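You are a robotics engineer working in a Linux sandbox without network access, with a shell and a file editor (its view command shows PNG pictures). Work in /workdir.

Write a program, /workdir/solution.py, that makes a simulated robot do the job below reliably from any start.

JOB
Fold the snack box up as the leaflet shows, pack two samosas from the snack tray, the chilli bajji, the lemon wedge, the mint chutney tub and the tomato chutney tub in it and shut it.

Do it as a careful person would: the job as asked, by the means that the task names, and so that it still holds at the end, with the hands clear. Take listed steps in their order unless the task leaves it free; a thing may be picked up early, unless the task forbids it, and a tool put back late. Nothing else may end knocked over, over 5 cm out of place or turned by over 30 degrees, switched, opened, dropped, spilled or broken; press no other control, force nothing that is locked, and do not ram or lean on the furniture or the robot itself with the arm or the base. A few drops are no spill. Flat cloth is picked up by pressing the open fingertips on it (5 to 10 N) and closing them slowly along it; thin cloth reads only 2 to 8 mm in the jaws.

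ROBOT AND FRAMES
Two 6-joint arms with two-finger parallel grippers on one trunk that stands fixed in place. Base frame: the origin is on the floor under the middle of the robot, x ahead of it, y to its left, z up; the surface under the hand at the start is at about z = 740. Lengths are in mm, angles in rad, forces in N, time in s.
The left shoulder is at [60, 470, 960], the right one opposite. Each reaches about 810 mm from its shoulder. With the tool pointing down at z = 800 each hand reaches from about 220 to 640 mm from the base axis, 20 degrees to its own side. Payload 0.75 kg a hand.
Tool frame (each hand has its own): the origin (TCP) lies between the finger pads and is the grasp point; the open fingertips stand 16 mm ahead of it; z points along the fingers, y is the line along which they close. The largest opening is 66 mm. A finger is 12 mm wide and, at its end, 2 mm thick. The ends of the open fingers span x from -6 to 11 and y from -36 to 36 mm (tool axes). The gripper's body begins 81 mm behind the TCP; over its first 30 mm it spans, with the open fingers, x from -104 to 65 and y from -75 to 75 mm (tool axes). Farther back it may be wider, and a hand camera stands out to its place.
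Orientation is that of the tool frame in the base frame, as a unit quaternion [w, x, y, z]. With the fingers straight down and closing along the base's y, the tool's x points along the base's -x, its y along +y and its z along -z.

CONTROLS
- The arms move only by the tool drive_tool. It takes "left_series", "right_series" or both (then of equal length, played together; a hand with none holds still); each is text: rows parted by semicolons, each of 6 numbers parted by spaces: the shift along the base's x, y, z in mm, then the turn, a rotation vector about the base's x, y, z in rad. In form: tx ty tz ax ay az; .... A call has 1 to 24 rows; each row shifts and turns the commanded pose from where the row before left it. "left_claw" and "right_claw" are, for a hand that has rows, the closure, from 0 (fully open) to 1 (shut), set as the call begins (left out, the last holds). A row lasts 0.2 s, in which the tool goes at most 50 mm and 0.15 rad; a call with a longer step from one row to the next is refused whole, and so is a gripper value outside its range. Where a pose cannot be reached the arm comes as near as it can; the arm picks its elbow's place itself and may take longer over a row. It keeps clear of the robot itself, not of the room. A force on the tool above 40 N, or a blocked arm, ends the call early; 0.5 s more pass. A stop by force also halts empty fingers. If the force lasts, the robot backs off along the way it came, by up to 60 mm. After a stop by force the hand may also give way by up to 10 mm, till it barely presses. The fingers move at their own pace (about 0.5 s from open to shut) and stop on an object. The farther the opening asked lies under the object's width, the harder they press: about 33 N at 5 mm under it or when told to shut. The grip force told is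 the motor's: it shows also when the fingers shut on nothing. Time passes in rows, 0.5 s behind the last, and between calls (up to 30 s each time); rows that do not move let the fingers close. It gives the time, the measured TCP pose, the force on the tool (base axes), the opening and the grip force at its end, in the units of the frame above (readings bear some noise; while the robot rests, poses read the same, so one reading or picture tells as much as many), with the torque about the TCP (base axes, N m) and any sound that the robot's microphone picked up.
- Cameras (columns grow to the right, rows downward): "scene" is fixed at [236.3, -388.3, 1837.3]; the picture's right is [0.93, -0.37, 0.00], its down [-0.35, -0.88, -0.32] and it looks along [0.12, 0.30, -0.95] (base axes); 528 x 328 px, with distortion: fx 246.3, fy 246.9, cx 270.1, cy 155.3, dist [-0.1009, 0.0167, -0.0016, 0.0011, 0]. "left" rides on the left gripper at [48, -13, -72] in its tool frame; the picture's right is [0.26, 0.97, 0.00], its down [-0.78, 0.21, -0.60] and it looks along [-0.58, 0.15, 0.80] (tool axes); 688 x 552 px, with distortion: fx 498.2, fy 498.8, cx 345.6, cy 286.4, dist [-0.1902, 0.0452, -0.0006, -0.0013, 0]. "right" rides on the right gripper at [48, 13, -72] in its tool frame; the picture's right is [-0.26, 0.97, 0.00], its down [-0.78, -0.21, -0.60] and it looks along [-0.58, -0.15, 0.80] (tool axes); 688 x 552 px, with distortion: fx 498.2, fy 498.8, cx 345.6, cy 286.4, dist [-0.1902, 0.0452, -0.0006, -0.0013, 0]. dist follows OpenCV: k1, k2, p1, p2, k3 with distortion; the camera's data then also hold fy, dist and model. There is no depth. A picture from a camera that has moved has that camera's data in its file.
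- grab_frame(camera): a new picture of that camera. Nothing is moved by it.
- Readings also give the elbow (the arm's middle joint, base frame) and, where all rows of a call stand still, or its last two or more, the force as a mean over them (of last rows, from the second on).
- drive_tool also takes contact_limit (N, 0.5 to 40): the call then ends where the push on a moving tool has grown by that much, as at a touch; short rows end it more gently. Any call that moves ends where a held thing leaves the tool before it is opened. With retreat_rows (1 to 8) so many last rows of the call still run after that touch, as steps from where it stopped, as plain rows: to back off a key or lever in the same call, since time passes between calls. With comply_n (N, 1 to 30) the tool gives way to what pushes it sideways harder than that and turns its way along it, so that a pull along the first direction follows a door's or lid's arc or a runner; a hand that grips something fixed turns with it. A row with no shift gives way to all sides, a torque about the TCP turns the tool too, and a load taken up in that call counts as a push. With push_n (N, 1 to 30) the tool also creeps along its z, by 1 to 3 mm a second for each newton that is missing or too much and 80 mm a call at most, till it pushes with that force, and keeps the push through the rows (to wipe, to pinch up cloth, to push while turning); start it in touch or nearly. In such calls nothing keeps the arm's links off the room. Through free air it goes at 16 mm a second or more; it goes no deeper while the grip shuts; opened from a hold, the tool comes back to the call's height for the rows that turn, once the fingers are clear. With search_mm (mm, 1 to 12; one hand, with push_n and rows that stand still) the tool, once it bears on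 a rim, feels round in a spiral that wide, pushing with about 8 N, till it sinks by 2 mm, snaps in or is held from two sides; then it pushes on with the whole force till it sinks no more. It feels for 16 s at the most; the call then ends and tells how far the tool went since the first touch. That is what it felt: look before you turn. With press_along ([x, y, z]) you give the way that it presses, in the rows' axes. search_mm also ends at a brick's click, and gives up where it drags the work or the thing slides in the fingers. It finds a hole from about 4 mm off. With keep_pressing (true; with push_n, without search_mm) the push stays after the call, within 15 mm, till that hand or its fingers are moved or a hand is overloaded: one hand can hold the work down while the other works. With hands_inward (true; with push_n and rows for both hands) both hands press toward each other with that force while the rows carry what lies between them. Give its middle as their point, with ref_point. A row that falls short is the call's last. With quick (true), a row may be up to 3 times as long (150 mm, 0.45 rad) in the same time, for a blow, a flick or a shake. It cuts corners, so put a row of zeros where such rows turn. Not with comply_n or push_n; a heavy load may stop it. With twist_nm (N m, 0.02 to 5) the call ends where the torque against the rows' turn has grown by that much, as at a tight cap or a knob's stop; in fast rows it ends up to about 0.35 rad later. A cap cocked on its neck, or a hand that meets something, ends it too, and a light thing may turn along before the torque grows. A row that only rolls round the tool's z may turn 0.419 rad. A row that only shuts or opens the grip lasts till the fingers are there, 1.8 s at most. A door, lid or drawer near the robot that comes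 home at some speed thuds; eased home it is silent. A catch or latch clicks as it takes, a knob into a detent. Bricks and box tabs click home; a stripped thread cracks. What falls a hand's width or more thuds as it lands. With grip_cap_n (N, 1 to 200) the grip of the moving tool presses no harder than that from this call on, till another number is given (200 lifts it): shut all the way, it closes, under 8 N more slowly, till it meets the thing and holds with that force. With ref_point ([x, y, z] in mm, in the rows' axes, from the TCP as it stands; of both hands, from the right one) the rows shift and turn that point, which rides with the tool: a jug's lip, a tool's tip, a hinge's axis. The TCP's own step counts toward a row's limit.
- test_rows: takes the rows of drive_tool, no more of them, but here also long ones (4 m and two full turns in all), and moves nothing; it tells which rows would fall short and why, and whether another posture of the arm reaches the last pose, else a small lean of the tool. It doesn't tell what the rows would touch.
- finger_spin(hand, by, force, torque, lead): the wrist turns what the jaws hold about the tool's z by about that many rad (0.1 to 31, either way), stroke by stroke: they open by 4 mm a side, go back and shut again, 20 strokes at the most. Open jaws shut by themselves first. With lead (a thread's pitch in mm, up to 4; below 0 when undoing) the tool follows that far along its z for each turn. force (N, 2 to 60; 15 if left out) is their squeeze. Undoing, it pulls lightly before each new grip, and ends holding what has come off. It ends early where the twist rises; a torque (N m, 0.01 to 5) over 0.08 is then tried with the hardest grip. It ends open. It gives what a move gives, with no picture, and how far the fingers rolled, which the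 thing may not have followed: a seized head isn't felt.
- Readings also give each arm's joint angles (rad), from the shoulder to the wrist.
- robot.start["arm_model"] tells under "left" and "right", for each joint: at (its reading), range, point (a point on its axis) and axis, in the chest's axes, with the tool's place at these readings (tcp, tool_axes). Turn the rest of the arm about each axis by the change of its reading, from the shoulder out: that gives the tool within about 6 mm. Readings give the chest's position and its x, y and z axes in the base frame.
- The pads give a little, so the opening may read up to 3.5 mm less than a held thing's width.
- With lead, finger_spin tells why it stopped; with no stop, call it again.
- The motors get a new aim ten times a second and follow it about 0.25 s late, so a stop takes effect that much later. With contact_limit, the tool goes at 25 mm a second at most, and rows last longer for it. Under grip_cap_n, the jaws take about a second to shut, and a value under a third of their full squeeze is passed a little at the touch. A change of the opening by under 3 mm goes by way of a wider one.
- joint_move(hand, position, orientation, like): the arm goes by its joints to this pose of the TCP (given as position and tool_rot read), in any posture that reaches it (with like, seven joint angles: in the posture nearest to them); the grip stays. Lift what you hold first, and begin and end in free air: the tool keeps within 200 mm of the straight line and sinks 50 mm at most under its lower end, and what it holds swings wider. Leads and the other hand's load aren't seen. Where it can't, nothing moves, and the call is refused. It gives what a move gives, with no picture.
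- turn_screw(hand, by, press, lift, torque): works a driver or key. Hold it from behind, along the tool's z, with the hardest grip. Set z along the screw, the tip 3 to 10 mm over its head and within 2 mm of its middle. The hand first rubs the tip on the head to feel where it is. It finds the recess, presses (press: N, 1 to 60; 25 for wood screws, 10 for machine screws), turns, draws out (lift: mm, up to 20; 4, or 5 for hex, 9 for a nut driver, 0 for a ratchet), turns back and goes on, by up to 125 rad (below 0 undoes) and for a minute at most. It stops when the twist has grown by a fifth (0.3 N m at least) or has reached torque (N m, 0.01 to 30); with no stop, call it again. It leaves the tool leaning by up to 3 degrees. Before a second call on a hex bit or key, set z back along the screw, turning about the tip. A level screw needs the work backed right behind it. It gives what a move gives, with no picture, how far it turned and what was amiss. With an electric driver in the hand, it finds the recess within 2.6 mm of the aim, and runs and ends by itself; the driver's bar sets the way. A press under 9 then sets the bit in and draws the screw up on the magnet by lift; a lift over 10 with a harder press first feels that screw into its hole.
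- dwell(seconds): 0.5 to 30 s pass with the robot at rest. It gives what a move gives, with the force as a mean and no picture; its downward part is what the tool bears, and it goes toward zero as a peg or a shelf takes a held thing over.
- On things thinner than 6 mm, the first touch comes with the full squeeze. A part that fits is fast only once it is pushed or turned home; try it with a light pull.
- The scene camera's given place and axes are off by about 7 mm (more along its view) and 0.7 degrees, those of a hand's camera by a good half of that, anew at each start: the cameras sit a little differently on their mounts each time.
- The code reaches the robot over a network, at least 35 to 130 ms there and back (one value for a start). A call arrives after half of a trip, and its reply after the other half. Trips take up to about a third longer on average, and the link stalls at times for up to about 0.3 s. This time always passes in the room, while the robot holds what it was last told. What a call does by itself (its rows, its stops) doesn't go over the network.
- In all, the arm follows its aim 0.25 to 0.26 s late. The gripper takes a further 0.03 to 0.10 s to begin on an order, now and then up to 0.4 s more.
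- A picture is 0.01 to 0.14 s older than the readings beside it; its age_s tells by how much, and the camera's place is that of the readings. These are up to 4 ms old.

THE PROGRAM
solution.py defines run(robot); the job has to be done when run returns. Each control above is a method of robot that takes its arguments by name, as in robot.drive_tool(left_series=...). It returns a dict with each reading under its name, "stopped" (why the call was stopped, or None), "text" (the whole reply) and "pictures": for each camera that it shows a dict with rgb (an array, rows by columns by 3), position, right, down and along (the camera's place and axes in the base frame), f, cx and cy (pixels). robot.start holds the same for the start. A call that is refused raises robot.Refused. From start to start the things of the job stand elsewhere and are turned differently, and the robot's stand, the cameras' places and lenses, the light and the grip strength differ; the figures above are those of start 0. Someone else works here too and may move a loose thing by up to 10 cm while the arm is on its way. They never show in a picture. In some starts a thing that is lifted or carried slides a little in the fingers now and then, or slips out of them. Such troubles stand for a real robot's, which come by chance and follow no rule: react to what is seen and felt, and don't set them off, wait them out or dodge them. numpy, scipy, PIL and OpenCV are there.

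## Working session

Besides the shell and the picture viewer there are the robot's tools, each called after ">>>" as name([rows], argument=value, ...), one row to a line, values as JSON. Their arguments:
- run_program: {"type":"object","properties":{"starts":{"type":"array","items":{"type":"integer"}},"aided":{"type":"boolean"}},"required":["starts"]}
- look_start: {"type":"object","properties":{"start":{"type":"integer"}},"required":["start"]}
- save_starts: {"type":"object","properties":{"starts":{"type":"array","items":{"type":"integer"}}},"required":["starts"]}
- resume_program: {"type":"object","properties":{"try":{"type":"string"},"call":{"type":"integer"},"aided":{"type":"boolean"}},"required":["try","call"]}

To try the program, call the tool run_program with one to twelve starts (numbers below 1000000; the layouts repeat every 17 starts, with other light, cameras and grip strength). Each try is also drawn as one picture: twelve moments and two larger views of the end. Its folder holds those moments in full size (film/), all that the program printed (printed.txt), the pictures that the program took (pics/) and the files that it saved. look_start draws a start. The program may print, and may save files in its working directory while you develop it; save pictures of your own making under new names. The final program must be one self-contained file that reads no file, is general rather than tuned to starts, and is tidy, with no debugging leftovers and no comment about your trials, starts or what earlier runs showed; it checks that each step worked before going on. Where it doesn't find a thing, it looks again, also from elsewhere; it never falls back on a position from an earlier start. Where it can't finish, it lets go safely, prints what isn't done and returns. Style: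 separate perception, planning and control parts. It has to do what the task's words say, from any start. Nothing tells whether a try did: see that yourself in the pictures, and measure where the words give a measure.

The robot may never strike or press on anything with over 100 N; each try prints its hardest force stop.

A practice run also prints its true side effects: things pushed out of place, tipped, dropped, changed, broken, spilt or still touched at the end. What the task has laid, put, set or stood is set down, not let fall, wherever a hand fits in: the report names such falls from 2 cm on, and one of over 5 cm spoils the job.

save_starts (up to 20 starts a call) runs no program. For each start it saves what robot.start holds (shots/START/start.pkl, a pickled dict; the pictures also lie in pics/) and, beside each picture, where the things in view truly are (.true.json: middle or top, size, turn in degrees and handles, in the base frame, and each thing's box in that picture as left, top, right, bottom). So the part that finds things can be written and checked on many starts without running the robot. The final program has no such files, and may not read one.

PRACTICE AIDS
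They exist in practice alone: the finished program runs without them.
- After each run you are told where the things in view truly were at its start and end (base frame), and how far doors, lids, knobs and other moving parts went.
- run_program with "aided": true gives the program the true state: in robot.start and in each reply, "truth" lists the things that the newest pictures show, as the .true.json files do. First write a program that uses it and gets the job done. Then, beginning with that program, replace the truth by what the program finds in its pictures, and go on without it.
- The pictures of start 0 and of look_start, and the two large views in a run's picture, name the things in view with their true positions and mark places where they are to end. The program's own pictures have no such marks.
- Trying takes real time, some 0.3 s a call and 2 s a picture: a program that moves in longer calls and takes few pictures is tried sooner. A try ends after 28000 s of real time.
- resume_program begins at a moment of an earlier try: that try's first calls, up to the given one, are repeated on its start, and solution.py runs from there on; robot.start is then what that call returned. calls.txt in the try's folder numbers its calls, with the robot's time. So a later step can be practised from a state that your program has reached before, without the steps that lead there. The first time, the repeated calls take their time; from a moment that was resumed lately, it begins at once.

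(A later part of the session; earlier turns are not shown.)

```bash
cd /workdir; cat src/a_geometry.py; cat dev/lib.py dev/build.py dev/lg.sh
```

```text
"""Fold a roll-end snack box, pack it and shut it with two soft arms.

The file has five parts: geometry (arms, cameras, the box), perception, control,
planning (poses and paths) and the job itself.  Lengths are in mm, angles in rad
unless a name or a comment says degrees.
"""
from contextlib import contextmanager, suppress
from functools import cache, partial
from itertools import product

import cv2
import numpy as np
from scipy.ndimage import map_coordinates
from scipy.optimize import least_squares
from scipy.spatial import ConvexHull, cKDTree
from scipy.spatial.transform import Rotation

# ======================================================================================
# Geometry
# ======================================================================================

HANDS = ("left", "right")
SIDE = {"left": -1, "right": 1}
OTHER = {"left": "right", "right": "left"}
TABLE_Z = 740.0
DECK_X = 170.0                  # the front of the robot's deck, under which flat card can pass
EX, EY, EZ = np.eye(3)
NOTHING = np.zeros((0, 3))
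rad = np.radians


class Trouble(Exception):
    """A step that could not be done."""


def vec(*values):
    return np.array(values, float)


def unit(v):
    return np.asarray(v, float) / np.linalg.norm(v)


def wrap(angle):
    return (angle + np.pi) % (2 * np.pi) - np.pi


def rot_y(a):
    c, s = np.cos(a), np.sin(a)
    return np.array([[c, 0, s], [0, 1.0, 0], [-s, 0, c]])


def rot_z(a):
    c, s = np.cos(a), np.sin(a)
    return np.array([[c, -s, 0], [s, c, 0], [0, 0, 1.0]])


def rot(rotvec):
    return cv2.Rodrigues(np.asarray(rotvec, float))[0]


def rotvec(R):
    return Rotation.from_matrix(R).as_rotvec()


def oriented(z, y):
    """Tool axes with the fingers along z, closing as nearly along y as can be."""
    z = unit(z)
    y = unit(y - z * (z @ y))
    return np.array([np.cross(y, z), y, z]).T


def frame(R=None, p=(0, 0, 0)):
    T = np.eye(4)
    if R is not None:
        T[:3, :3] = R
    T[:3, 3] = p
    return T


def inverse(T):
    return frame(T[:3, :3].T, -T[:3, :3].T @ T[:3, 3])


def apply(T, points):
    return np.asarray(points, float) @ T[:3, :3].T + T[:3, 3]


def shifted(T, shift):
    return frame(T[:3, :3], T[:3, 3] + shift)


def yaw_of(T):
    return np.arctan2(T[1, 0], T[0, 0])


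def on_table(x, y, yaw):
    return frame(rot_z(yaw), (x, y, TABLE_Z))


def turned_about(point, turn):
    R = rot(turn)
    return frame(R, point - R @ point)


def step_between(A, B):
    """Shift and rotation vector, in base axes, that take pose A to pose B."""
    return B[:3, 3] - A[:3, 3], rotvec(B[:3, :3] @ A[:3, :3].T)


def blend(A, B, u):
    shift, turn = step_between(A, B)
    return frame(rot(turn * u) @ A[:3, :3], A[:3, 3] + shift * u)


# ---- arms ----------------------------------------------------------------------------

UPPER_ARM = vec(60, 0, 300)
FOREARM = 300.0
WRIST_TO_TCP = 200.0
OPEN = 66.0                     # largest opening of the jaws
TIP = vec(3.5, 0, 16)           # the middle between the fingertips, in the tool frame


def shoulder(hand):
    return vec(60, -470 * SIDE[hand], 960)


def bearing_of(hand, point):
    """The direction in which a point lies from a shoulder."""
    return np.arctan2(*(point - shoulder(hand))[1::-1])


def arm_chain(hand, q):
    """Tool pose, and a point and the axis of each of the six joints."""
    s = SIDE[hand]
    waist = rot_z(s * q[0])
    upper = waist @ rot_y(q[1])
    fore = upper @ rot_y(q[2])
    rolled = fore @ rot_z(s * q[3])
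    pitched = rolled @ rot_y(q[4])
    R = pitched @ rot_z(s * q[5])
    top = shoulder(hand)
    elbow = top + upper @ UPPER_ARM
    wrist = elbow + fore[:, 2] * FOREARM
    points = np.array([top, top, elbow, wrist, wrist, wrist])
    axes = np.array([s * EZ, waist[:, 1], waist[:, 1], s * fore[:, 2], rolled[:, 1],
                     s * pitched[:, 2]])
    return frame(R, wrist + R[:, 2] * WRIST_TO_TCP), points, axes


def forward(hand, q):
    return arm_chain(hand, q)[0]


def joints_for(hand, T):
    """Joint angles for a tool pose (elbow up, wrist not flipped), or None out of reach."""
    s = SIDE[hand]
    wrist = T[:3, 3] - WRIST_TO_TCP * T[:3, 2] - shoulder(hand)
    heading, out = np.arctan2(wrist[1], wrist[0]), np.hypot(wrist[0], wrist[1])
    upper, skew = np.linalg.norm(UPPER_ARM), np.arctan2(UPPER_ARM[0], UPPER_ARM[2])
    c = (wrist @ wrist - upper ** 2 - FOREARM ** 2) / (2 * upper * FOREARM)
    if abs(c) > 1:
        return None
    bend = np.arccos(c)
    lift = np.arctan2(out, wrist[2]) - np.arctan2(FOREARM * np.sin(bend), upper + FOREARM * c)
    M = (rot_z(heading) @ rot_y(lift + bend)).T @ T[:3, :3]
    return vec(s * heading, lift - skew, bend + skew, s * np.arctan2(M[1, 2], M[0, 2]),
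               np.arccos(np.clip(M[2, 2], -1, 1)), s * np.arctan2(M[2, 1], -M[2, 0]))


# ---- hands ---------------------------------------------------------------------------

def block(x, y, z):
    return np.array([(a, b, c) for a in x for b in y for c in z], float)


FINGER = vec((8.7, 0, 16), (8.7, 2, 16), (-1, 0, 16), (-1, 2, 16), (17, 4, -24), (17, 19.5, -24),
             (-21, 5.5, -40), (-21, 26, -40), (-30, 8, -62), (15, 30, -48))
CARRIAGE = block((-25, 25), (6, 32), (-72, -46))
PALM = [block((-19, 19), (-75, 75), (-95, -72)), block((-37, 31), (-40, 40), (-95, -72)),
        block((-65, 20), (-22, 22), (-135, -95)), block((-116, -65), (-24, 24), (-135, -93)),
        block((20, 65), (-24, 24), (-92, -66)), block((-32, 32), (-32, 32), (-225, -130))]
HULLS = [np.unique(ConvexHull(piece).equations.round(6), axis=0) for piece in [FINGER, CARRIAGE] + PALM]
Q_LOW = vec(-3.0, -1.75, 0.14, -2.9, 0.25, -3.0)
Q_HIGH = vec(3.0, 1.17, 3.0, 2.9, 2.1, 3.0)


def hand_corners(opening):
    jaw = np.vstack([FINGER, CARRIAGE]) + [0, opening / 2, 0]
    return np.vstack([jaw, jaw * [1, -1, 1]] + PALM)


def hand_distances(T, opening, points):
    """Least distances, a little short near corners and 40 at most, to the fingers and to the rest."""
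    local = apply(inverse(T), points)
    local = local[(abs(local - [-25, 0, -105]) < [131, 115, 161]).all(1)]
    jaw = np.c_[local[:, 0], abs(local[:, 1]) - opening / 2, local[:, 2]]
    gaps = [(hull[:, :3] @ (jaw if i < 2 else local).T + hull[:, 3:]).max(0).min(initial=40.0)
            for i, hull in enumerate(HULLS)]
    return gaps[0], min(gaps[1:])


def body_clearance(T, opening):
    """How far the hand stays from the space that the robot keeps free round its base and shoulders."""
    x, y, z = apply(T, hand_corners(opening)).T
    return min(np.maximum(x - DECK_X - 15, z - 828).min(), np.hypot(x - 60, abs(y) - 470).min() - 76)


# ---- cameras -------------------------------------------------------------------------

class Lens:
    def __init__(self, picture):
        self.focal = vec(picture["f"], picture.get("fy", picture["f"]))
        self.centre = vec(picture["cx"], picture["cy"])
        self.dist = np.asarray(picture.get("dist", np.zeros(5)), float)
        self.size = vec(*picture["rgb"].shape[1::-1])
        self.field = np.linalg.norm(self.rays([[0, 0], self.size])[:, :2], axis=1).max()

    def pixels(self, Q):
        """Pixels of points given in the camera's frame."""
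        depth = np.maximum(Q[..., 2], 1e-3)
        x, y = Q[..., 0] / depth, Q[..., 1] / depth
        k1, k2, p1, p2, k3 = self.dist
        r2 = np.minimum(x * x + y * y, 2.5)
        scale = 1 + r2 * (k1 + r2 * (k2 + r2 * k3))
        u = x * scale + 2 * p1 * x * y + p2 * (r2 + 2 * x * x)
        v = y * scale + 2 * p2 * x * y + p1 * (r2 + 2 * y * y)
        return np.stack([u, v], -1) * self.focal + self.centre

    def rays(self, pixels):
        K = np.array([[self.focal[0], 0, self.centre[0]], [0, self.focal[1], self.centre[1]],
                      [0, 0, 1]])
        flat = cv2.undistortPointsIter(np.asarray(pixels, float).reshape(-1, 1, 2), K, self.dist,
                                       None, None, (cv2.TERM_CRITERIA_COUNT, 15, 0))[:, 0]
        return np.c_[flat, np.ones(len(flat))]

    def shows(self, Q, margin=4):
        uv = self.pixels(Q)
        return ((Q[..., 2] > 10) & (np.hypot(Q[..., 0], Q[..., 1]) < self.field * Q[..., 2])
                & (uv > margin).all(-1) & (uv < self.size - 1 - margin).all(-1))


def given_camera_pose(picture):
    u, _, v = np.linalg.svd(np.array([picture["right"], picture["down"], picture["along"]]).T)
    return frame(u @ v, picture["position"])


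# ---- the box -------------------------------------------------------------------------
# Box frame: origin on the table under the middle of the floor panel, x toward the front
# (the double wall), z up.  A name ending in + or - is the panel on that side in y.

CARD = 2.9
HALF = 96.6                     # from the middle of the floor to its creases
WALL = 48.2
BLANK_MIDDLE = frame(p=(-84, 0, 0))
BLANK_RADIUS = 294.0            # of the circle round the flat blank


class Panel:
    """A flat piece of the blank; its outline begins and ends at its crease."""

    def __init__(self, parent, outline, creased=()):
        self.parent = parent
        self.outline = np.array(outline, float)
        self.creased = creased          # outline segments that carry another panel
        a, b = self.outline[0], self.outline[-1]
        self.pivot = np.r_[(a + b) / 2, CARD / 2]
        along = np.r_[unit(b - a), 0]
        out = np.cross(EZ, along)
        self.out = out * np.sign(out[:2] @ (self.outline.mean(0) - a))
        self.axis = np.cross(self.out, EZ)


def _both_halves(half):
    return list(half) + [(x, -y) for x, y in reversed(half)]


def _blank():
    panels = {
        "floor": Panel(None, _both_halves([(-HALF, HALF), (HALF, HALF)]), (0, 1, 2)),
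        "front": Panel("floor", _both_halves([(HALF, HALF), (144.6, HALF)]), (1,)),
        "top": Panel("front", _both_halves([(144.6, 94), (151.5, 94)]), (1,)),
        "inner": Panel("top", _both_halves([(151.5, 94), (195.4, 91.1), (195.4, 69),
                                            (198.3, 67.5), (198.3, 36.5), (195.4, 35)])),
        "back": Panel("floor", _both_halves([(-HALF, HALF), (-144.8, HALF)]), (1,)),
        "lid": Panel("back", _both_halves([(-144.8, 92.1), (-327.9, 92.1)]), (0, 1, 2)),
        "flap": Panel("lid", _both_halves([(-327.9, 87), (-366.9, 75.4)])),
    }
    for sign, s in (("+", 1), ("-", -1)):
        def mirrored(points):
            return [(x, s * y) for x, y in points]
        panels["side" + sign] = Panel("floor", mirrored(
            [(93.3, HALF), (93.3, 144.9), (-93.3, 144.9), (-93.3, HALF)]), (0, 2))
        panels["front ear" + sign] = Panel("side" + sign, mirrored(
            [(93.3, 98.5), (151.2, 98.5), (151.2, 133), (131.3, 142.9), (93.3, 142.9)]))
        panels["back ear" + sign] = Panel("side" + sign, mirrored(
            [(-93.3, 99), (-150.3, 99), (-150.3, 132.8), (-130, 142.9), (-93.3, 142.9)]))
        panels["wing" + sign] = Panel("lid", mirrored(
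            [(-151.5, 92.1), (-153.2, 98.2), (-158.8, 107.3), (-168, 116), (-180, 123.6),
             (-195.3, 132), (-305.7, 132), (-321.1, 92.1)]))
    return panels


PANELS = _blank()
CREASES = [name for name in PANELS if name != "floor"]
SLOTS = [np.array([(85.7, 34 * s), (90.2, 34 * s), (90.2, 70 * s), (85.7, 70 * s)])
         for s in (1, -1)]


def panel_frames(base, angles):
    """For each panel, the transform from its flat place in the box frame to where it is."""
    frames = {"floor": base}
    for name in CREASES:
        panel = PANELS[name]
        frames[name] = frames[panel.parent] @ turned_about(panel.pivot,
                                                           panel.axis * angles.get(name, 0.0))
    return frames


def side_wall(sign):
    return "side+" if sign > 0 else "side-"


def lineage(name):
    return [] if name == "floor" else [name] + lineage(PANELS[name].parent)


def inside_polygon(points, polygon):
    a, b = polygon, np.roll(polygon, -1, 0)
    x, y = points[:, :1], points[:, 1:2]
    rise = np.where(b[:, 1] == a[:, 1], 1e-9, b[:, 1] - a[:, 1])
    cross = a[:, 0] + (y - a[:, 1]) * (b[:, 0] - a[:, 0]) / rise
    return (((a[:, 1] > y) != (b[:, 1] > y)) & (x < cross)).sum(1) % 2 == 1


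def ray_hits(frames, origin, directions):
    """Distances, in units of each direction, to every panel (inf where it is missed)."""
    hits = np.full((len(frames), len(directions)), np.inf)
    for i, (name, T) in enumerate(frames.items()):
        start = apply(inverse(T), origin)
        d = directions @ T[:3, :3]
        face = CARD if start[2] > CARD / 2 else 0.0
        t = (face - start[2]) / np.where(abs(d[:, 2]) < 1e-9, 1e-9, d[:, 2])
        ok = (t > 0) & inside_polygon(start[:2] + d[:, :2] * t[:, None], PANELS[name].outline)
        hits[i, ok] = t[ok]
    return hits


# ---- the things to pack --------------------------------------------------------------
# A thing's frame has its origin under its middle; the jaws close on it along y.

def _ring(radius, z, count=24):
    turn = np.arange(count) * 2 * np.pi / count
    return np.c_[radius * np.cos(turn), radius * np.sin(turn), np.full(count, z)]


BALL = np.vstack([_ring(np.cos(a), np.sin(a), 16) for a in rad([-90, -60, -30, 0, 30, 60, 90])])


class Kind:
    """A convex shape, with where and how it is gripped."""

    def __init__(self, parts, ways, width, grip, low):
        points = np.vstack(parts)
        hull = ConvexHull(points)
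        self.points = points[hull.vertices]
        shares = vec(*[(a, b, 8 - a - b) for a in range(9) for b in range(9 - a)]) / 8
        skin = (shares @ points[hull.simplices]).reshape(-1, 3)
        self.skin = skin[np.unique(skin // 8, axis=0, return_index=True)[1]]
        self.ways = ways                # in how many turns it looks the same (0: in all)
        self.width = width              # between the jaws
        self.grip = vec(0, *grip)       # the point midway between the jaws' contacts
        self.low = low                  # how far above its foot the fingers end


SAMOSA, BAJJI, LEMON = "samosa", "chilli bajji", "lemon wedge"
MINT, TOMATO = "mint chutney tub", "tomato chutney tub"
TUB = Kind([_ring(21, 0), _ring(25, 25), _ring(25, 31)], 0, 50.0, (0, 22), 8.0)
KINDS = {
    SAMOSA: Kind([4.5 * BALL + corner for corner in
                  [*_ring(28, 4.5, 3) @ rot_z(np.pi / 2).T, vec(0, 0, 32.5)]], 3, 51.0, (7, 4.5), 0.0),
    BAJJI: Kind([BALL * [r, r, 0.9 * r] + [x, 0, 12.5] for x, r in
                 ((-37, 7), (-22, 12), (0, 14), (22, 12), (37, 7))], 2, 28.0, (0, 12), 2.5),
    LEMON: Kind([BALL[(BALL[:, 1:] > -1e-6).all(1)] * [28, 23, 23] - [0, 11.5, 0]], 1, 23.0, (0, 5), 0.0),
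    MINT: TUB,
    TOMATO: TUB,
}
NUMBER = {SAMOSA: 2, BAJJI: 1, LEMON: 1, MINT: 1, TOMATO: 1}
TRAY = vec(270, 140, 12)
LEAFLET = vec(193, 420, 265)            # a tent of card: depth, width, height


class Thing:
    def __init__(self, name, pose, misfit=0.0, whole=1.0):
        self.name, self.kind, self.pose = name, KINDS[name], pose
        self.misfit, self.whole = misfit, whole

    def place(self):
        return self.pose[:3, 3]

    def cloud(self):
        return apply(self.pose, self.kind.skin)

    def distance(self, other):
        return np.linalg.norm((self.place() - other.place())[:2])
import glob,pickle,json,sys,os,time,traceback
for _f in sorted(glob.glob('/workdir/src/[a-z]_*.py')): exec(compile(open(_f).read(),_f,'exec'))
np.set_printoptions(precision=1,suppress=True,linewidth=200)
def overlay(view,sg=None,things=(),world=None):
    im=(255*(view.rgb/255.)**0.7).astype(np.uint8).copy(); e=sg and sg.edges
    if e is not None:
        for p,a,c,cl in zip(e['uv'],sg.agree,e['on_card'],e['clear']):
            if cl: cv2.circle(im,tuple(np.round(p*16).astype(int)),24 if view.camera!='scene' else 6,((0,255,255) if a else (255,0,255)) if c else ((0,200,0) if a else (255,0,0)),-1,cv2.LINE_AA,4)
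    for t in things:
        uv=view.lens.pixels(apply(inverse(world.camera(view))@t.pose,t.kind.points)).astype(np.int32); cv2.polylines(im,[cv2.convexHull(uv)],True,(0,0,255),1,cv2.LINE_AA); cv2.putText(im,t.name[:3],tuple(uv.mean(0).astype(int)),0,.5,(0,0,255),1)
    return im
def sheet(ims,cols,path='/workdir/v/a.png',scale=1):
    ims=[cv2.resize(i,None,fx=scale,fy=scale,interpolation=cv2.INTER_AREA) if scale!=1 else i for i in ims]
    H=max(i.shape[0] for i in ims);W=max(i.shape[1] for i in ims); S=np.zeros((H*-(-len(ims)//cols),W*cols,3),np.uint8)
    for k,i in enumerate(ims): S[k//cols*H:k//cols*H+i.shape[0],k%cols*W:k%cols*W+i.shape[1]]=i
    cv2.imwrite(path,S[:,:,::-1])
SHORT=lambda n:n.replace('snack box ','').replace('right ','R').replace('left ','L').replace(' wall','').replace(' ','').replace('front','f').replace('back','b').replace('lidw','w').replace('lidf','f').replace('walltop','top')
class Proxy:
    "logs calls; keeps the newest truth"
    def __init__(s,robot,n=0): s.r=robot; s.start=robot.start; s.Refused=robot.Refused; s.n=n; s.truth={}; s.f=open('dbg.txt','w'); s.last=robot.start; s.take(robot.start); s.t0=time.time()
    def take(s,r):
        t=r.get('truth'); t=t['things'] if isinstance(t,dict) else (t or []); s.fresh=[]
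        for k in t:
            n=k['name']; n=n+'2' if n in s.fresh else n
            s.truth[n]=k; s.fresh.append(n)
    def __getattr__(s,m):
        if m.startswith('__'): raise AttributeError(m)
        def f(**kw):
            r=getattr(s.r,m)(**kw); s.n+=1; s.take(r)
            if 't' in r: s.last=r
            for h in HANDS:
                if h+'_contact_force' in r and np.linalg.norm(r[h+'_contact_force'])>33: s.log('   force',h,np.round(r[h+'_contact_force']))
            for l in r['text'].split('\n'):
                if l and not l.startswith(('left_','right_','t:','chest','taken','stops so far')) and 'allow' not in l: s.log('   !',l[:150])
            return r
        return f
    def log(s,*a): print('[%d]'%s.n,*a,file=s.f,flush=True)
    def state(s,job):
        "truth of the creases that changed since last told"
        told=s.__dict__.setdefault('told',{}); out=[]
        for n in s.fresh:
            if 'now' in s.truth[n] and abs(s.truth[n]['now']-told.get(n,0))>1.2: told[n]=s.truth[n]['now']; out.append('%s=%.0f'%(SHORT(n),told[n]))
        b=s.truth.get('snack box')
        if b and 'snack box' in s.fresh and b.get('tilt'): out.append('tilt %s'%b['tilt'])
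        return ' '.join(out)
def truebox(px):
    b=px.truth['snack box']; return on_table(*b['centre'][:2],rad(b['yaw']-90))
def save(name,im): cv2.imwrite(name+'.jpg',im[:,:,::-1],[cv2.IMWRITE_JPEG_QUALITY,80])
def setup(job,px,snaps=True):
    global trace
    said={}
    def trace(tag,o=None,*more):
        w=job.world; name='%03d'%px.n
        if tag=='look':
            sg=more[0]; d=''
            while os.path.exists(name+'.jpg'): name+='_'
            save(name,overlay(o,sg))
            if 'snack box' in px.fresh:
                if not hasattr(job,'offset') or px.n<16: job.offset=w.box()@inverse(truebox(px))
                E=inverse(job.offset@truebox(px))@w.box(); d='err %.1f %.1f %.1f'%(*E[:2,3],np.degrees(yaw_of(E)))
            ch={n:a for n,a in w.angles().items() if abs(a-said.get(n,0))>.03}; said.update(ch)
            px.log(tag,o.camera[0],'%d/%d'%(sg.found,sg.sought),'at %.0f %.0f %.0f'%(*w.x[:2],np.degrees(w.x[2])),d,' '.join('%s=%.0f'%(SHORT(n),np.degrees(a)) for n,a in ch.items()),'|',px.state(job))
        elif tag=='things':
            save(name,overlay(o,None,more[0],w)); px.log(tag,o.camera[0],', '.join('%s %.0f %.0f m%.1f%s'%(t.name[:3],*t.place()[:2],t.misfit,'' if t.whole==1 else '/%.1f'%t.whole) for t in more[0]))
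        elif isinstance(o,Arm):
            Bi=inverse(w.box()); p=apply(Bi@o.pose(),TIP); px.log(tag,o.hand[0],p.round(0),'lag',(Bi[:3,:3]@o.lag()).round(1),'ex',(Bi[:3,:3]@o.exerted()).round(0),'w',o.opening,'sq %.0f'%o.squeeze)
            if more and snaps: v=o.look(); save('%03d'%px.n,overlay(v)); px.log('snap |',px.state(job))
        else: px.log(tag,o,*more)
def jdump(name,job):
    extra={k:v for k,v in job.__dict__.items() if k not in('robot','world','rig','arms','plan','left','right')}
    pl=job.plan; pickle.dump((job.robot.n,job.world.__dict__,{h:{k:v for k,v in a.__dict__.items() if k not in('rig','world')} for h,a in job.arms.items()},extra,(pl.leaflet,pl.tray,[(t.name,t.pose) for t in pl.things],job.rig.clicks)),open(name+'.pkl','wb'))
def jload(path,robot):
    n,wd,ad,extra,(lf,tr,th,cl)=pickle.load(open(path,'rb')); px=Proxy(robot,n); w=World.__new__(World); w.__dict__=wd; wd.setdefault('locked',set())
    rig=Rig.__new__(Rig); rig.robot=px; rig.world=w; rig.arms={}; rig.clicks=cl
    for h in ad: a=rig.arms[h]=Arm.__new__(Arm); a.__dict__=dict(ad[h],rig=rig,world=w)
    job=Job.__new__(Job); job.robot=px; job.world=w; job.rig=rig; job.arms=rig.arms; job.left,job.right=rig.arms['left'],rig.arms['right']; job.plan=pl=PackPlanner(rig)
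    pl.leaflet,pl.tray,pl.things=lf,tr,[Thing(*t) for t in th]; job.__dict__.update(extra)
    return job,px
def weaken(job,px,weak):
    "first lift of the back wall with a weak hold, in layouts whose box is near these places"
    c=px.truth.get('snack box',{}).get('centre',[0,0]); f=[f for x,y,f in weak if np.hypot(c[0]-x,c[1]-y)<4]; g=job.get_under
    def get_under(arm,bite,rows,helper,pinches,lift,force):
        if rows is RAISE and f: force=-f.pop()*EZ; px.log('SABOTAGE',force)
        g(arm,bite,rows,helper,pinches,lift,force)
    Job.get_under=staticmethod(get_under)
def drive(robot,resume=None,last=99,snaps=True,tries=None,halt=False,weak=()):
    "resume=(run number, step index): goes on with that step"
    global TRIES
    if tries: TRIES=tries
    if resume: job,px=jload(glob.glob('/workdir/runs/%s*/s%02d.pkl'%resume)[0],robot)
    else: px=Proxy(robot); job=Job(px)
    setup(job,px,snaps); steps=job.steps()
    if weak: weaken(job,px,weak)
    try:
        for i in range(resume[1] if resume else 0,min(last+1,len(steps))):
            jdump('s%02d'%i,job); px.log('==== STEP',i,steps[i][0],'wall %.0f cpu %.0f'%(time.time()-px.t0,time.process_time()))
            if halt: steps[i][1](); job.states=[{}]; continue
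            t=job.attempt(steps[i][1])
            if t is not None: px.log('GAVE UP',t); return
        jdump('s%02d'%(i+1),job); job.stand_clear(); px.log('==== END wall %.0f cpu %.0f'%(time.time()-px.t0,time.process_time()))
    except Exception: px.log('CRASH',traceback.format_exc()[-700:])
def pic(path):
    p=json.load(open(path[:-4]+'.json')); p['rgb']=cv2.imread(path)[:,:,::-1].copy(); return p
def view_of(path,opening=66):
    p=pic(path); cam=os.path.basename(path)[:-4].split('_')[1]
    if cam=='scene': return View(cam,p)
    return View(cam,p,joints_for(cam,given_camera_pose(p)@inverse(nominal_mount(cam))),opening)
def things(k):
    out={}
    for cam in ('left','right','scene'):
        t=json.load(open('/workdir/shots/%d/pics/000_%s.true.json'%(k,cam)))['things']; seen=[]
        for a in t:
            n=a['name']; n=n+'2' if n in seen else n; seen.append(n); out[n]=a
    return out
def pic_at(run,call):
    d=glob.glob('/workdir/runs/'+run)[0]; calls=[int(l.split()[0]) for l in open(d+'/calls.txt') if 'grab_frame' in l]
    ps=sorted(p for p in glob.glob(d+'/pics/*.png') if not os.path.basename(p).startswith('000')); return ps[calls[-len(ps):].index(call)]
"build.py dev [driveargs] | final"
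import sys,glob,re
src=''.join(open(f).read() for f in sorted(glob.glob('/workdir/src/[a-z]_*.py')))
if sys.argv[1]=='dev':
    lib=open('/workdir/dev/lib.py').read().split('\n'); lib=[l for l in lib if 'exec(compile' not in l]
    out=src+'\n\n'+'\n'.join(lib)+'\ndef run(robot): drive(robot, %s)\n'%(sys.argv[2] if len(sys.argv)>2 else 'snaps=False')
else:
    src=src.replace('def trace(*words):\n    pass\n\n\n','')
    out='\n'.join(l for l in src.split('\n') if not l.strip().startswith('trace(') and not l.endswith('# trace'))
    assert 'trace' not in out
compile(out,'s','exec'); open('/workdir/solution.py','w').write(out); print(len(out.split('\n')),'lines')
#!/bin/bash
# lg.sh run_start fromCall toCall [width]
awk -v a=$2 -v b=$3 '{n=substr($1,2)+0} n>=a && n<=b' /workdir/runs/$1*/dbg.txt | grep -v -e "stops so far" -e "best look" -e " things " -e "best hold" | cut -c1-${4:-170}
```

```bash
cd /workdir; grep -n "STEP\|TROUBLE" runs/069_start46/dbg.txt | sed -n 1,14p; bash dev/lg.sh 069_start46 185 345 150
```

```text
1:[0] ==== STEP 0 find the blank wall 0 cpu 1
11:[15] ==== STEP 1 find the things to pack wall 52 cpu 3
23:[28] ==== STEP 2 fold the near side up wall 84 cpu 5
59:[79] ==== STEP 3 fold both sides up wall 322 cpu 11
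68:[98] ==== STEP 4 turn the front ears in wall 426 cpu 13
86:[138] ==== STEP 5 fold the front wall up and over wall 609 cpu 14
99:[162] ==== STEP 6 turn the inner wall down wall 710 cpu 17
140:[238] TROUBLE the front stands at only 54 degrees
182:[324] TROUBLE the front stands at only 56 degrees
208:[378] ==== STEP 7 press the inner wall's tabs home wall 1262 cpu 25
211:[387] ==== STEP 8 turn the back ears in wall 1292 cpu 25
237:[441] ==== STEP 9 fold the back wall up wall 1506 cpu 27
249:[467] ==== STEP 10 fold the lid's wings and flap in wall 1625 cpu 30
282:[537] ==== STEP 11 pack a samosa wall 1936 cpu 36
[185] doubled l [84.  0. 23.] lag [-0.1  0.3 -5.1] ex [-1. -1. -9.] w 22.2 sq 20
[187] doubled l [84.  0. 23.] lag [ 0.  -0.  -5.2] ex [ -2.  -2. -10.] w 22.2 sq 20
[189] doubled l [84.  1. 22.] lag [-0.1 -0.3 -4.9] ex [ -1.  -1. -10.] w 22.2 sq 20
[191] doubled l [84.  1. 22.] lag [-0.   0.  -4.9] ex [ -2.  -1. -10.] w 22.1 sq 19
[194] doubled l [83. -2. 22.] lag [-1.7  2.2 -4.2] ex [-2. -1. -4.] w 22.7 sq 10
[196] doubled l [83. -2. 22.] lag [-0.1  0.2 -4.3] ex [-1. -1. -3.] w 21.9 sq 20
[198] doubled l [83. -3. 22.] lag [-0.2  0.2 -4.4] ex [-0. -0. -7.] w 21.7 sq 19
[200] doubled l [83. -2. 22.] lag [ 0.  -0.2 -4.3] ex [-2. -2. -9.] w 21.3 sq 19
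[202] doubled l [83. -2. 22.] lag [ 0.1  0.1 -4.3] ex [-1. -1. -9.] w 21.4 sq 19
[204] doubled l [83. -3. 22.] lag [-0.   0.  -4.4] ex [-0. -1. -8.] w 21.3 sq 18
[207] doubled l [83. -4. 20.] lag [-0.8  0.7 -2.5] ex [ 1.  1. -1.] w 22.5 sq 11
[209] doubled l [83. -4. 20.] lag [-0.4  0.1 -2.9] ex [ 0.  0. -1.] w 20.5 sq 18
[211] doubled l [83. -4. 20.] lag [-0.1  0.3 -3. ] ex [ 1.  0. -6.] w 20.6 sq 17
[213] doubled l [84. -4. 20.] lag [-0.7 -0.1 -2.8] ex [ 0.  0. -6.] w 19.4 sq 19
[215] doubled l [84. -4. 20.] lag [-0.6  0.1 -3. ] ex [ 0. -0. -6.] w 18.5 sq 17
[217] doubled l [84. -4. 20.] lag [-0.  -0.  -3.1] ex [-1. -1. -7.] w 18.1 sq 17
[220]    ! stopped in row 1 (left hand): the held thing left the tool; the commanded pose is now the measured one
[223] doubled l [83. -9. 21.] lag [-0.7  4.3 -3.5] ex [-1. -0. -3.] w 20.5 sq 4
[225] doubled l [83. -9. 20.] lag [ 0.1  0.4 -2.5] ex [-2. -1. -4.] w 19.2 sq 19
[227] doubled l [ 83. -10.  20.] lag [-0.1  0.2 -2.5] ex [-1. -1. -7.] w 18.7 sq 18
[229] doubled l [ 83. -10.  20.] lag [ 0.  -0.  -2.5] ex [-1. -1. -7.] w 18.6 sq 18
[231] doubled l [ 83. -10.  20.] lag [ 0.   0.  -2.5] ex [-1. -1. -7.] w 18.7 sq 18
[233] doubled l [ 83. -10.  20.] lag [-0.1  0.1 -2.5] ex [-1. -1. -7.] w 18.6 sq 17
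[238] look l 81/87 at 389 -21 90 err 0.9 -0.3 -0.1 top=51 inner=55 | inner=48 f=52
[238] TROUBLE the front stands at only 54 degrees
[253] look l 170/177 at 389 -20 90 err 1.1 -0.2 -0.2 top=65 inner=39 | 
[253] look r 132/140 at 389 -20 90 err 1.1 -0.2 -0.2  | 
[253] best reach the front wall room 28 cost 0.00
[256] hold r [-61.  -0.   5.] lag [ 0.7  0.2 -0.8] ex [  0.   0. -21.] w 0.0 sq 16
[258] look l 82/85 at 389 -20 90 err 1.2 -0.2 -0.2  | 
[263] turn l [114.  -0.  46.] lag [-0.9  0.1  0.7] ex [1. 1. 0.] w 55.9 sq 0
[264] turn l [73.  1. 48.] lag [ 2.8 -1.1 -2. ] ex [-5. -1. -1.] w 56.3 sq 2
[265] turn l [73.  1. 41.] lag [ 3.4 -0.5 -1.4] ex [-0.  2. -1.] w 46.0 sq 1
[266] turn l [81.  4. 27.] lag [-1.8 -3.7  3.7] ex [-1. -1. -4.] w 45.7 sq 13
[267] turn l [83.  3. 23.] lag [-0.1 -3.2 -2.5] ex [ 2. -1. -8.] w 44.2 sq 18
[268] turn l [84.  3. 22.] lag [ 3.6 -3.1 -4.8] ex [ 4. -1. -9.] w 43.5 sq 17
[270] doubled l [83.  3. 22.] lag [ 1.2 -0.2 -5. ] ex [-2. -2. -6.] w 43.9 sq 17
[272] doubled l [80.  3. 23.] lag [ 2.6  0.3 -5.3] ex [-2. -2. -6.] w 44.5 sq 18
[274] doubled l [80.  3. 21.] lag [ 0.6  0.2 -4. ] ex [ -2.  -2. -10.] w 44.2 sq 17
[276] doubled l [80.  3. 21.] lag [ 0.2 -0.1 -3.8] ex [ -3.  -3. -10.] w 44.2 sq 18
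[278] doubled l [79.  3. 21.] lag [ 0.1  0.  -3.5] ex [-1. -1. -8.] w 44.2 sq 17
[280] doubled l [80.  3. 21.] lag [-0.2 -0.  -3.6] ex [-1. -1. -8.] w 44.2 sq 18
[283] doubled l [78.  0. 23.] lag [ 1.8  2.2 -5.3] ex [-1. -0. -5.] w 42.1 sq 21
[285] doubled l [78. -0. 23.] lag [-0.   0.2 -5.4] ex [-2. -2. -5.] w 42.2 sq 21
[287] doubled l [78. -0. 23.] lag [-0.2  0.2 -5.3] ex [ -2.  -2. -10.] w 42.2 sq 21
[289] doubled l [78. -0. 23.] lag [-0.  -0.  -5.2] ex [ -2.  -2. -10.] w 42.2 sq 21
[291] doubled l [78. -0. 23.] lag [-0.1 -0.  -5.1] ex [ -3.  -3. -11.] w 42.2 sq 21
[293] doubled l [78. -0. 23.] lag [ 0.1  0.  -5.1] ex [ -1.  -1. -10.] w 42.2 sq 21
[296] doubled l [77. -2. 23.] lag [ 0.4  1.4 -5.8] ex [-1. -1. -5.] w 41.9 sq 21
[298] doubled l [76. -2. 23.] lag [ 0.9  0.2 -5.9] ex [-1. -1. -5.] w 42.2 sq 21
[300] doubled l [78. -2. 23.] lag [-2.2  0.2 -5.7] ex [ -4.  -3. -12.] w 41.3 sq 21
[302] doubled l [78. -2. 23.] lag [-0.2 -0.  -5.4] ex [ -2.  -2. -10.] w 41.6 sq 21
[304] doubled l [78. -2. 23.] lag [ 0.1  0.  -5.4] ex [ -2.  -2. -10.] w 41.6 sq 20
[306] doubled l [78. -2. 23.] lag [-0.  -0.  -5.4] ex [ -2.  -2. -10.] w 41.6 sq 21
[309] doubled l [79. -5. 22.] lag [ 0.3  3.  -4.2] ex [-1. -1. -4.] w 40.1 sq 21
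[311] doubled l [79. -5. 22.] lag [-0.3  0.2 -4.2] ex [-1. -1. -4.] w 40.1 sq 21
[313] doubled l [81. -5. 22.] lag [-1.9  0.2 -4. ] ex [ -3.  -2. -10.] w 39.9 sq 21
[315] doubled l [81. -5. 21.] lag [-0.4 -0.2 -3.8] ex [ -3.  -3. -10.] w 39.8 sq 21
[317] doubled l [81. -5. 21.] lag [ 0.1  0.1 -3.8] ex [-1. -1. -8.] w 39.8 sq 21
[319] doubled l [81. -5. 21.] lag [-0.1 -0.  -3.8] ex [-1. -1. -8.] w 39.8 sq 21
[324] look l 84/85 at 389 -20 90 err 3.0 0.7 -0.2 f=56 top=52 inner=32 | top=41
[324] TROUBLE the front stands at only 56 degrees
[339] look l 165/171 at 390 -22 90 err 1.1 0.0 -0.4 top=61 inner=21 | 
[339] look r 143/153 at 390 -22 90 err 1.1 0.0 -0.4  | 
[339] best reach the front wall room 27 cost 0.00
[342] hold r [-62.   0.   5.] lag [ 1.8 -0.5 -0.6] ex [  0.   0. -21.] w 0.1 sq 16
[344] look l 77/84 at 390 -21 90 err 1.3 0.1 -0.4  | 
```

```bash
cd /workdir; bash dev/lg.sh 069_start46 138 186 150; echo ...;  bash dev/lg.sh 069_start46 344 388 150; echo; bash dev/lg.sh 069_start49 150 290 130
```

```text
[138] ==== STEP 5 fold the front wall up and over wall 609 cpu 14
[138] best make room for the work room 9 cost 0.00
[138] best get under the blank's end room 16 cost 0.00
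[140] look l 117/131 at 387 -17 91 err 1.5 -0.3 -0.4  | 
[141] best take hold of the box room 23 cost 0.25
[143] look l 37/39 at 387 -17 91 err 1.3 -0.4 -0.4  | 
[147] pinch r [-67.  99.  22.] lag [-1.1  0.6 -1. ] ex [-1.  0.  0.] w 2.1 sq 21
[149] under l [161.  -1.  23.] lag [-1.   1.2 -0.3] ex [-1. -1. -1.] w 66.0 sq 0
[150] hold r [-69.  96.  22.] lag [ 1.4 -0.  -1. ] ex [  3.   1. -22.] w 2.1 sq 21
[152] lifted l [34. -1. 39.] lag [-6.3  1.4 -0.5] ex [  2.  -1. -11.] w 65.2 sq 0
[161] look l 111/115 at 387 -17 91 err 2.3 0.2 -0.4 f=53 top=59 inner=16 side+=82 | inner=15 top=56 f=49 Rside=85
[162] ==== STEP 6 turn the inner wall down wall 710 cpu 17
[162] best reach the front wall room 32 cost 0.00
[165] hold r [-60.  -1.   5.] lag [ 0.2  0.6 -0.9] ex [ -1.   1. -20.] w 0.0 sq 16
[167] look l 82/86 at 388 -17 91 err 2.3 0.1 -0.4 inner=14 | 
[172] turn l [160.   0.  76.] lag [ 1.5 -0.1 -1.1] ex [ 1.  0. -0.] w 54.0 sq 0
[173] turn l [113.   1.  73.] lag [ 1.5 -0.9  0.2] ex [ 0.  1. -0.] w 54.1 sq 0
[174] turn l [89.  1. 58.] lag [-1.9 -0.6  1.8] ex [3. 2. 1.] w 54.0 sq 0
[175] turn l [85.  1. 49.] lag [-1.5 -0.5  1.3] ex [ 2.  1. -4.] w 52.4 sq 0
[176] turn l [88.  1. 33.] lag [-6.  -0.7  5.2] ex [ 3.  1. -6.] w 49.8 sq 0
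[177] turn l [89.  1. 21.] lag [-5.4 -1.4  5.8] ex [ 3.  1. -5.] w 44.7 sq 2
[178] turn l [89.  1. 17.] lag [-2.9 -1.4  3.9] ex [ 5.  2. -2.] w 36.1 sq 2
[179] turn l [86.  2. 17.] lag [ 2.5 -1.5 -0.1] ex [ 6.  1. -4.] w 29.1 sq 2
[181] doubled l [84.  1. 22.] lag [ 2.6  0.7 -5. ] ex [ 0. -0. -4.] w 22.7 sq 12
[183] doubled l [84.  1. 23.] lag [ 0.1  0.2 -5.1] ex [-2. -2. -5.] w 22.3 sq 20
[185] doubled l [84.  0. 23.] lag [-0.1  0.3 -5.1] ex [-1. -1. -9.] w 22.2 sq 20
...
[344] look l 77/84 at 390 -21 90 err 1.3 0.1 -0.4  | 
[349] turn l [115.  -0.  47.] lag [-2.1  0.4  0.2] ex [-1. -0. -1.] w 56.4 sq 0
[350] turn l [75.  1. 48.] lag [ 1.1 -1.2 -2.2] ex [-4. -0. -1.] w 56.3 sq 1
[351] turn l [73.  1. 41.] lag [ 3.1 -0.8 -1.5] ex [-0.  2. -1.] w 46.8 sq 1
[352] turn l [78.  2. 30.] lag [ 1.3 -2.4  0.2] ex [ 1.  1. -4.] w 42.0 sq 0
[353] turn l [84.  4. 17.] lag [-0.9 -3.8  3.6] ex [ 3.  0. -4.] w 34.5 sq 1
[354] turn l [90.  3. 14.] lag [-1.7 -3.1  3.7] ex [ 3. -0. -3.] w 28.5 sq 1
[356] doubled l [87.  5. 20.] lag [ 2.9 -2.  -2.6] ex [ 2.  0. -1.] w 21.1 sq 3
[358] doubled l [87.  5. 20.] lag [-0.8  0.2 -2.8] ex [-1. -1. -2.] w 18.3 sq 12
[360] doubled l [89.  4. 20.] lag [-1.2  0.5 -2.9] ex [-1. -1. -7.] w 15.9 sq 20
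[362] doubled l [91.  4. 20.] lag [-2.7  0.5 -2.9] ex [-0. -0. -6.] w 10.6 sq 12
[364] eased l [91.  4. 20.] lag [-0.1  0.1 -2.7] ex [  0.  -0. -13.] w 10.1 sq 20
[366] eased l [91.  4. 19.] lag [-0.2  0.1 -1.4] ex [  2.   1. -11.] w 9.8 sq 13
[368]    ! heard: click, click
[368] eased l [91.  4. 17.] lag [-0.2 -0.   0.5] ex [ 2.  1. -9.] w 10.6 sq 10
[373] look l 65/75 at 390 -21 90 err 1.3 0.1 0.6 f=91 top=90 inner=90 side+=87 side-=86 fear-=89 | top=80 Rside=89 Lside=89 f=90 inner=99
[378] ==== STEP 7 press the inner wall's tabs home wall 1262 cpu 25
[378] best press on the front wall room 40 cost 0.00
[384] latch l [89.  0. 51.] lag [-0.1 -0.2 -0. ] ex [ -0.  -0. -27.] w 0.0 sq 16
[387] ==== STEP 8 turn the back ears in wall 1292 cpu 25
[387] best make room for the work room 9 cost 0.26
[387] bring [380.  20.] 90.0
[387] best take hold of the box room 26 cost 0.00

[156] look l 106/106 at 390 17 89 err -0.1 1.3 0.2 f=53 top=57 inner=14 side+=80 | inner=16 top=56 f=49 Rside=83
[157] ==== STEP 6 turn the inner wall down wall 722 cpu 15
[157] best reach the front wall room 40 cost 0.00
[160] hold r [-61.   1.   5.] lag [ 1.  -1.1 -1. ] ex [  1.  -1. -22.] w 0.0 sq 16
[162] look l 72/73 at 390 17 89 err -0.4 1.1 0.2 inner=12 | 
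[165] turn l [163.   0.  74.] lag [-0.7 -0.5  1.3] ex [0. 1. 2.] w 53.6 sq 0
[166] turn l [114.   1.  72.] lag [ 0.4 -0.8  0.9] ex [0. 1. 1.] w 53.6 sq 0
[167] turn l [89.  1. 59.] lag [-2.5 -0.7  1.3] ex [-1. -0. -2.] w 53.3 sq 0
[168] turn l [84.  1. 49.] lag [-1.1 -0.7  0.6] ex [ 0. -1. -6.] w 52.1 sq 0
[169] turn l [87.  1. 37.] lag [-5.2 -0.5  0.6] ex [ -0.  -1. -13.] w 50.3 sq 0
[170] turn l [89.  1. 25.] lag [-5.  -0.7  2. ] ex [ 2.  0. -8.] w 45.1 sq 1
[171] turn l [89.  1. 19.] lag [-2.7 -0.6  1.7] ex [ 3.  1. -6.] w 36.4 sq 1
[172] turn l [87.  1. 19.] lag [ 2.3 -0.5 -1.3] ex [ 3. -0. -8.] w 29.2 sq 2
[174] doubled l [84.  0. 22.] lag [ 2.9  0.3 -4.5] ex [ 0. -0. -4.] w 23.3 sq 11
[176] doubled l [83.  0. 22.] lag [ 0.1  0.1 -4.5] ex [-1. -1. -4.] w 23.0 sq 20
[178] doubled l [83.  0. 22.] lag [ 0.   0.1 -4.3] ex [ -1.  -1. -10.] w 22.9 sq 19
[180] doubled l [84.  0. 22.] lag [-0.1  0.  -4.4] ex [ -2.  -2. -10.] w 22.9 sq 19
[182] doubled l [84.  0. 22.] lag [ 0.1 -0.  -4.4] ex [ -2.  -2. -10.] w 22.8 sq 19
[184] doubled l [84. -0. 22.] lag [ 0.   0.1 -4.4] ex [ -1.  -1. -10.] w 22.8 sq 18
[187] doubled l [83. -1. 21.] lag [-0.6  0.9 -3.2] ex [-2. -1. -4.] w 23.8 sq 12
[189] doubled l [83. -1. 20.] lag [-0.2  0.2 -3. ] ex [-2. -2. -5.] w 23.2 sq 19
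[191] doubled l [83. -1. 20.] lag [ 0.1  0.2 -3. ] ex [-1. -1. -8.] w 23.5 sq 19
[193] doubled l [83. -1. 20.] lag [-0.1  0.  -3. ] ex [-1. -1. -8.] w 23.5 sq 19
[195] doubled l [83. -1. 20.] lag [-0. -0. -3.] ex [-1. -1. -8.] w 23.4 sq 19
[197] doubled l [83. -1. 20.] lag [-0.1  0.  -3. ] ex [-1. -1. -8.] w 23.2 sq 19
[200] doubled l [83. -2. 21.] lag [-0.6  0.8 -3.4] ex [-2. -1. -4.] w 23.4 sq 10
[202] doubled l [83. -2. 21.] lag [-0.2  0.1 -3.4] ex [-1. -1. -4.] w 22.5 sq 18
[204] doubled l [83. -2. 21.] lag [-0.   0.1 -3.3] ex [-1. -1. -9.] w 22.3 sq 18
[206] doubled l [83. -2. 21.] lag [ 0.   0.  -3.3] ex [ -2.  -2. -10.] w 22.4 sq 18
[208] doubled l [83. -3. 21.] lag [ 0.   0.1 -3.3] ex [-1. -1. -8.] w 22.3 sq 18
[210] doubled l [83. -3. 21.] lag [-0.  -0.  -3.3] ex [-1. -1. -8.] w 22.3 sq 18
[213] doubled l [82. -4. 20.] lag [-0.6  0.6 -2.1] ex [-1. -1. -2.] w 23.6 sq 10
[215] doubled l [83. -4. 20.] lag [-0.4  0.2 -2.3] ex [-0. -0. -2.] w 22.1 sq 17
[217] doubled l [83. -4. 20.] lag [-0.1  0.1 -2.1] ex [-1. -1. -7.] w 22.0 sq 18
[219] doubled l [83. -4. 19.] lag [-0. -0. -2.] ex [-1. -1. -8.] w 22.1 sq 17
[221] doubled l [83. -4. 19.] lag [-0.  -0.1 -2. ] ex [-1. -2. -8.] w 22.0 sq 18
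[223] doubled l [83. -4. 19.] lag [ 0.   0.1 -2. ] ex [-1. -1. -7.] w 22.1 sq 17
[228] look l 77/79 at 392 13 89 err -2.2 1.0 0.5 top=58 inner=36 | inner=44 f=52
[228] TROUBLE the front stands at only 55 degrees
[243] look l 160/161 at 394 16 89 err -0.6 -0.2 0.4 top=52 inner=52 | Rfear=87
[243] look r 115/128 at 394 16 89 err -0.6 -0.2 0.4  | 
[243] best reach the front wall room 40 cost 0.00
[246] hold r [-61.   2.   5.] lag [ 0.5 -1.6 -1. ] ex [  2.  -1. -23.] w 0.0 sq 16
[248] look l 76/78 at 394 15 89 err -0.8 0.8 0.4  | 
[252] turn l [112.   2.  47.] lag [ 0.6 -1.8 -0.5] ex [ 0. -0. -1.] w 55.9 sq 0
[253] turn l [75.  2. 47.] lag [ 1.3 -1.5 -1.4] ex [-4. -1. -2.] w 56.5 sq 2
[254] turn l [73.  2. 40.] lag [ 3.7 -1.6 -0.7] ex [-1.  1. -3.] w 47.0 sq 2
[255] turn l [75.  0. 34.] lag [ 3.8 -0.4 -3.5] ex [-0. -0. -8.] w 42.0 sq 0
[256] turn l [85.  3. 17.] lag [-1.7 -2.9  4.1] ex [ 2. -0. -3.] w 34.6 sq 1
[257] turn l [88.  2. 15.] lag [-0.6 -2.5  2.7] ex [ 4.  1. -3.] w 28.5 sq 1
[259] doubled l [85.  2. 19.] lag [ 3.1 -0.  -1.1] ex [-0. -1. -2.] w 23.7 sq 9
[261] doubled l [86.  2. 18.] lag [-0.4  0.  -1. ] ex [-0. -0. -1.] w 21.7 sq 17
[263] doubled l [87.  2. 18.] lag [-1.2  0.2 -0.9] ex [-1. -1. -6.] w 19.7 sq 18
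[265] doubled l [87.  2. 18.] lag [-0.2 -0.1 -1. ] ex [ 0. -0. -5.] w 18.8 sq 16
[267] doubled l [88.  2. 19.] lag [-0.6 -0.  -1.1] ex [-0. -1. -6.] w 17.6 sq 13
[269] doubled l [89.  2. 19.] lag [-1.5  0.1 -1.2] ex [-0. -0. -6.] w 13.9 sq 18
[271] eased l [90.  2. 19.] lag [-1.2  0.2 -1.2] ex [ -1.  -1. -14.] w 12.4 sq 13
[273] eased l [90.  2. 19.] lag [-1.3  0.2 -1.2] ex [ -1.  -1. -14.] w 11.9 sq 12
[275] eased l [91.  2. 18.] lag [-1.5  0.2 -0.4] ex [ -1.  -1. -13.] w 12.0 sq 8
[277] eased l [91.  3. 13.] lag [-1.8 -0.5  4.5] ex [ 1.  1. -7.] w 13.0 sq 4
[279] eased l [92.  6.  6.] lag [-3.4 -4.2 11.2] ex [ 0. -0. -2.] w 13.7 sq 1
[281] eased l [93.  7.  6.] lag [-4.1 -4.7 11.3] ex [-0. -1. -3.] w 16.1 sq 1
[284] doubled l [90.  2. 18.] lag [ 0.5  0.7 -0.2] ex [-1. -1. -1.] w 20.3 sq 0
[286] doubled l [91.  1. 17.] lag [-0.5  1.1  0.1] ex [-0. -0. -0.] w 15.3 sq 0
[288] doubled l [92.  1. 13.] lag [-1.3 -0.6  4.8] ex [ 0.  0. -1.] w 12.3 sq 2
[290] doubled l [92.  2. 13.] lag [ 0.3 -0.1  4.9] ex [2. 1. 0.] w 11.1 sq 13
```

```bash
cd /workdir; for d in runs/06[4-9]_start*; do [ -f $d/dbg.txt ] || continue; echo -n "$(basename $d): "; awk '/STEP 6/{f=1} /STEP 8/{f=0} f' $d/dbg.txt | awk '/doubled/{for(i=1;i<=NF;i++) if($i=="w") printf "%.0f ", $(i+1)} /TROUBLE/{printf "| T | "} /click/{printf "C "}' | cut -c1-150; echo; done
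```

```text
064_start2: 
065_start2: 
066_start18: 24 23 23 23 22 22 23 22 22 20 19 18 21 19 17 16 15 14 21 17 16 12 C 

066_start21: 24 20 16 10 20 16 11 C 10 

066_start23: 
066_start24: 22 21 19 19 18 18 17 18 C 12 11 

066_start25: 23 20 14 10 C 

066_start26: 23 22 22 21 21 19 21 19 19 19 18 18 20 18 16 15 14 13 20 16 12 C 11 

066_start27: 23 21 17 16 10 C 

066_start28: 23 22 20 18 16 14 21 16 12 10 20 16 10 10 20 15 12 C 10 

066_start30: 
066_start31: 23 22 22 22 22 22 22 22 21 20 18 18 21 18 17 15 14 14 20 16 13 13 9 C 

066_start32: 23 21 19 10 C | T | 

066_start33: 24 21 16 10 C 

067_start23: 22 21 20 18 17 16 20 18 15 9 20 C 16 11 10 

067_start29: 23 23 22 21 20 19 20 18 15 10 C 

067_start30: | T | 42 16 11 10 20 14 11 11 18 13 13 10 20 14 11 10 | T | 18 15 24 12 21 14 11 11 20 14 10 10 20 15 11 10 | T | 18 16 12 12 19 16 11 10 21 18 11 10 

067_start34: 23 22 14 10 C 

067_start35: 24 23 23 23 21 20 22 20 19 18 17 16 20 18 16 11 C 

067_start36: 23 23 22 20 19 16 20 18 15 9 C 

067_start38: 23 22 19 10 C 

067_start39: 24 22 22 19 16 15 21 17 15 10 C 

067_start41: 24 23 23 22 20 17 21 19 17 14 14 10 C 

067_start44: 22 20 16 10 C 

067_start45: 23 22 20 18 15 13 20 16 12 9 20 15 12 C 10 

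067_start50: 25 24 24 24 24 24 24 22 20 20 19 17 21 19 17 17 16 16 20 19 16 12 C 

068_start30: 20 19 14 11 C 

069_start17: 24 22 20 17 16 15 20 18 12 11 C 

069_start19: 23 21 17 16 10 20 15 12 10 20 15 11 C 10 

069_start20: 
069_start3: 
069_start37: 
069_start42: 23 21 19 18 16 9 C 

069_start43: 23 22 17 10 C 

069_start46: 23 22 22 22 22 22 23 22 22 21 21 21 22 20 21 19 18 18 20 19 19 19 19 19 | T | 44 44 44 44 44 44 42 42 42 42 42 42 42 42 41 42 42 42 40 40 40 40 40 40 

069_start47: 22 20 20 19 18 17 18 18 16 16 15 15 20 18 15 10 C 

069_start48: 23 20 14 10 C 

069_start49: 23 23 23 23 23 23 24 23 24 24 23 23 23 22 22 22 22 22 24 22 22 22 22 22 | T | 24 22 20 19 18 14 20 15 12 11 C 

069_start62: 24 22 17 16 10 C 
```

```bash
cd /workdir; ls runs/069_start46 | head -80; ls runs/069_start46/film; cat dev/sh.py
```

```text
002.jpg
015.jpg
015_.jpg
015__.jpg
015___.jpg
015____.jpg
015_____.jpg
015______.jpg
015_______.jpg
016.jpg
017.jpg
020.jpg
023.jpg
025.jpg
027.jpg
044.jpg
044_.jpg
048.jpg
066.jpg
078.jpg
083.jpg
097.jpg
102.jpg
121.jpg
137.jpg
140.jpg
143.jpg
161.jpg
167.jpg
238.jpg
253.jpg
253_.jpg
258.jpg
324.jpg
339.jpg
339_.jpg
344.jpg
373.jpg
401.jpg
401_.jpg
405.jpg
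424.jpg
440.jpg
443.jpg
446.jpg
466.jpg
471.jpg
483.jpg
498.jpg
509.jpg
522.jpg
536.jpg
539.jpg
553.jpg
555.jpg
573.jpg
575.jpg
588.jpg
590.jpg
603.jpg
606.jpg
620.jpg
622.jpg
636.jpg
639.jpg
655.jpg
676.jpg
calls.txt
dbg.txt
film
film.png
pics
printed.txt
s00.pkl
s01.pkl
s02.pkl
s03.pkl
s04.pkl
s05.pkl
s06.pkl
00_0s.png
01_46s.png
02_88s.png
03_165s.png
04_236s.png
05_378s.png
06_520s.png
07_699s.png
08_821s.png
09_1015s.png
10_1192s.png
11_1462s.png
import sys,glob,cv2,numpy as np,os
# sh.py [run] cols scale names...
a=sys.argv[1:]
d=sorted(glob.glob('/workdir/runs/*'))[-1]
if not a[0].isdigit(): d=glob.glob('/workdir/runs/'+a.pop(0)[1:]+'*')[0]
cols=int(a[0]); sc=float(a[1]); ims=[]
for n in a[2:]:
    for f in sorted(glob.glob(d+'/'+n+('' if '.' in n else '.jpg'))):
        i=cv2.resize(cv2.imread(f),None,fx=sc,fy=sc,interpolation=cv2.INTER_AREA if sc<1 else cv2.INTER_CUBIC); cv2.putText(i,os.path.basename(f)[:-4],(4,16),0,.55,(0,255,255),1,cv2.LINE_AA); ims.append(i)
H=max(i.shape[0] for i in ims);W=max(i.shape[1] for i in ims); S=np.zeros((H*-(-len(ims)//cols),W*cols,3),np.uint8)
for k,i in enumerate(ims): S[k//cols*H:k//cols*H+i.shape[0],k%cols*W:k%cols*W+i.shape[1]]=i
cv2.imwrite('/workdir/v/a.png',S); print(S.shape)
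```

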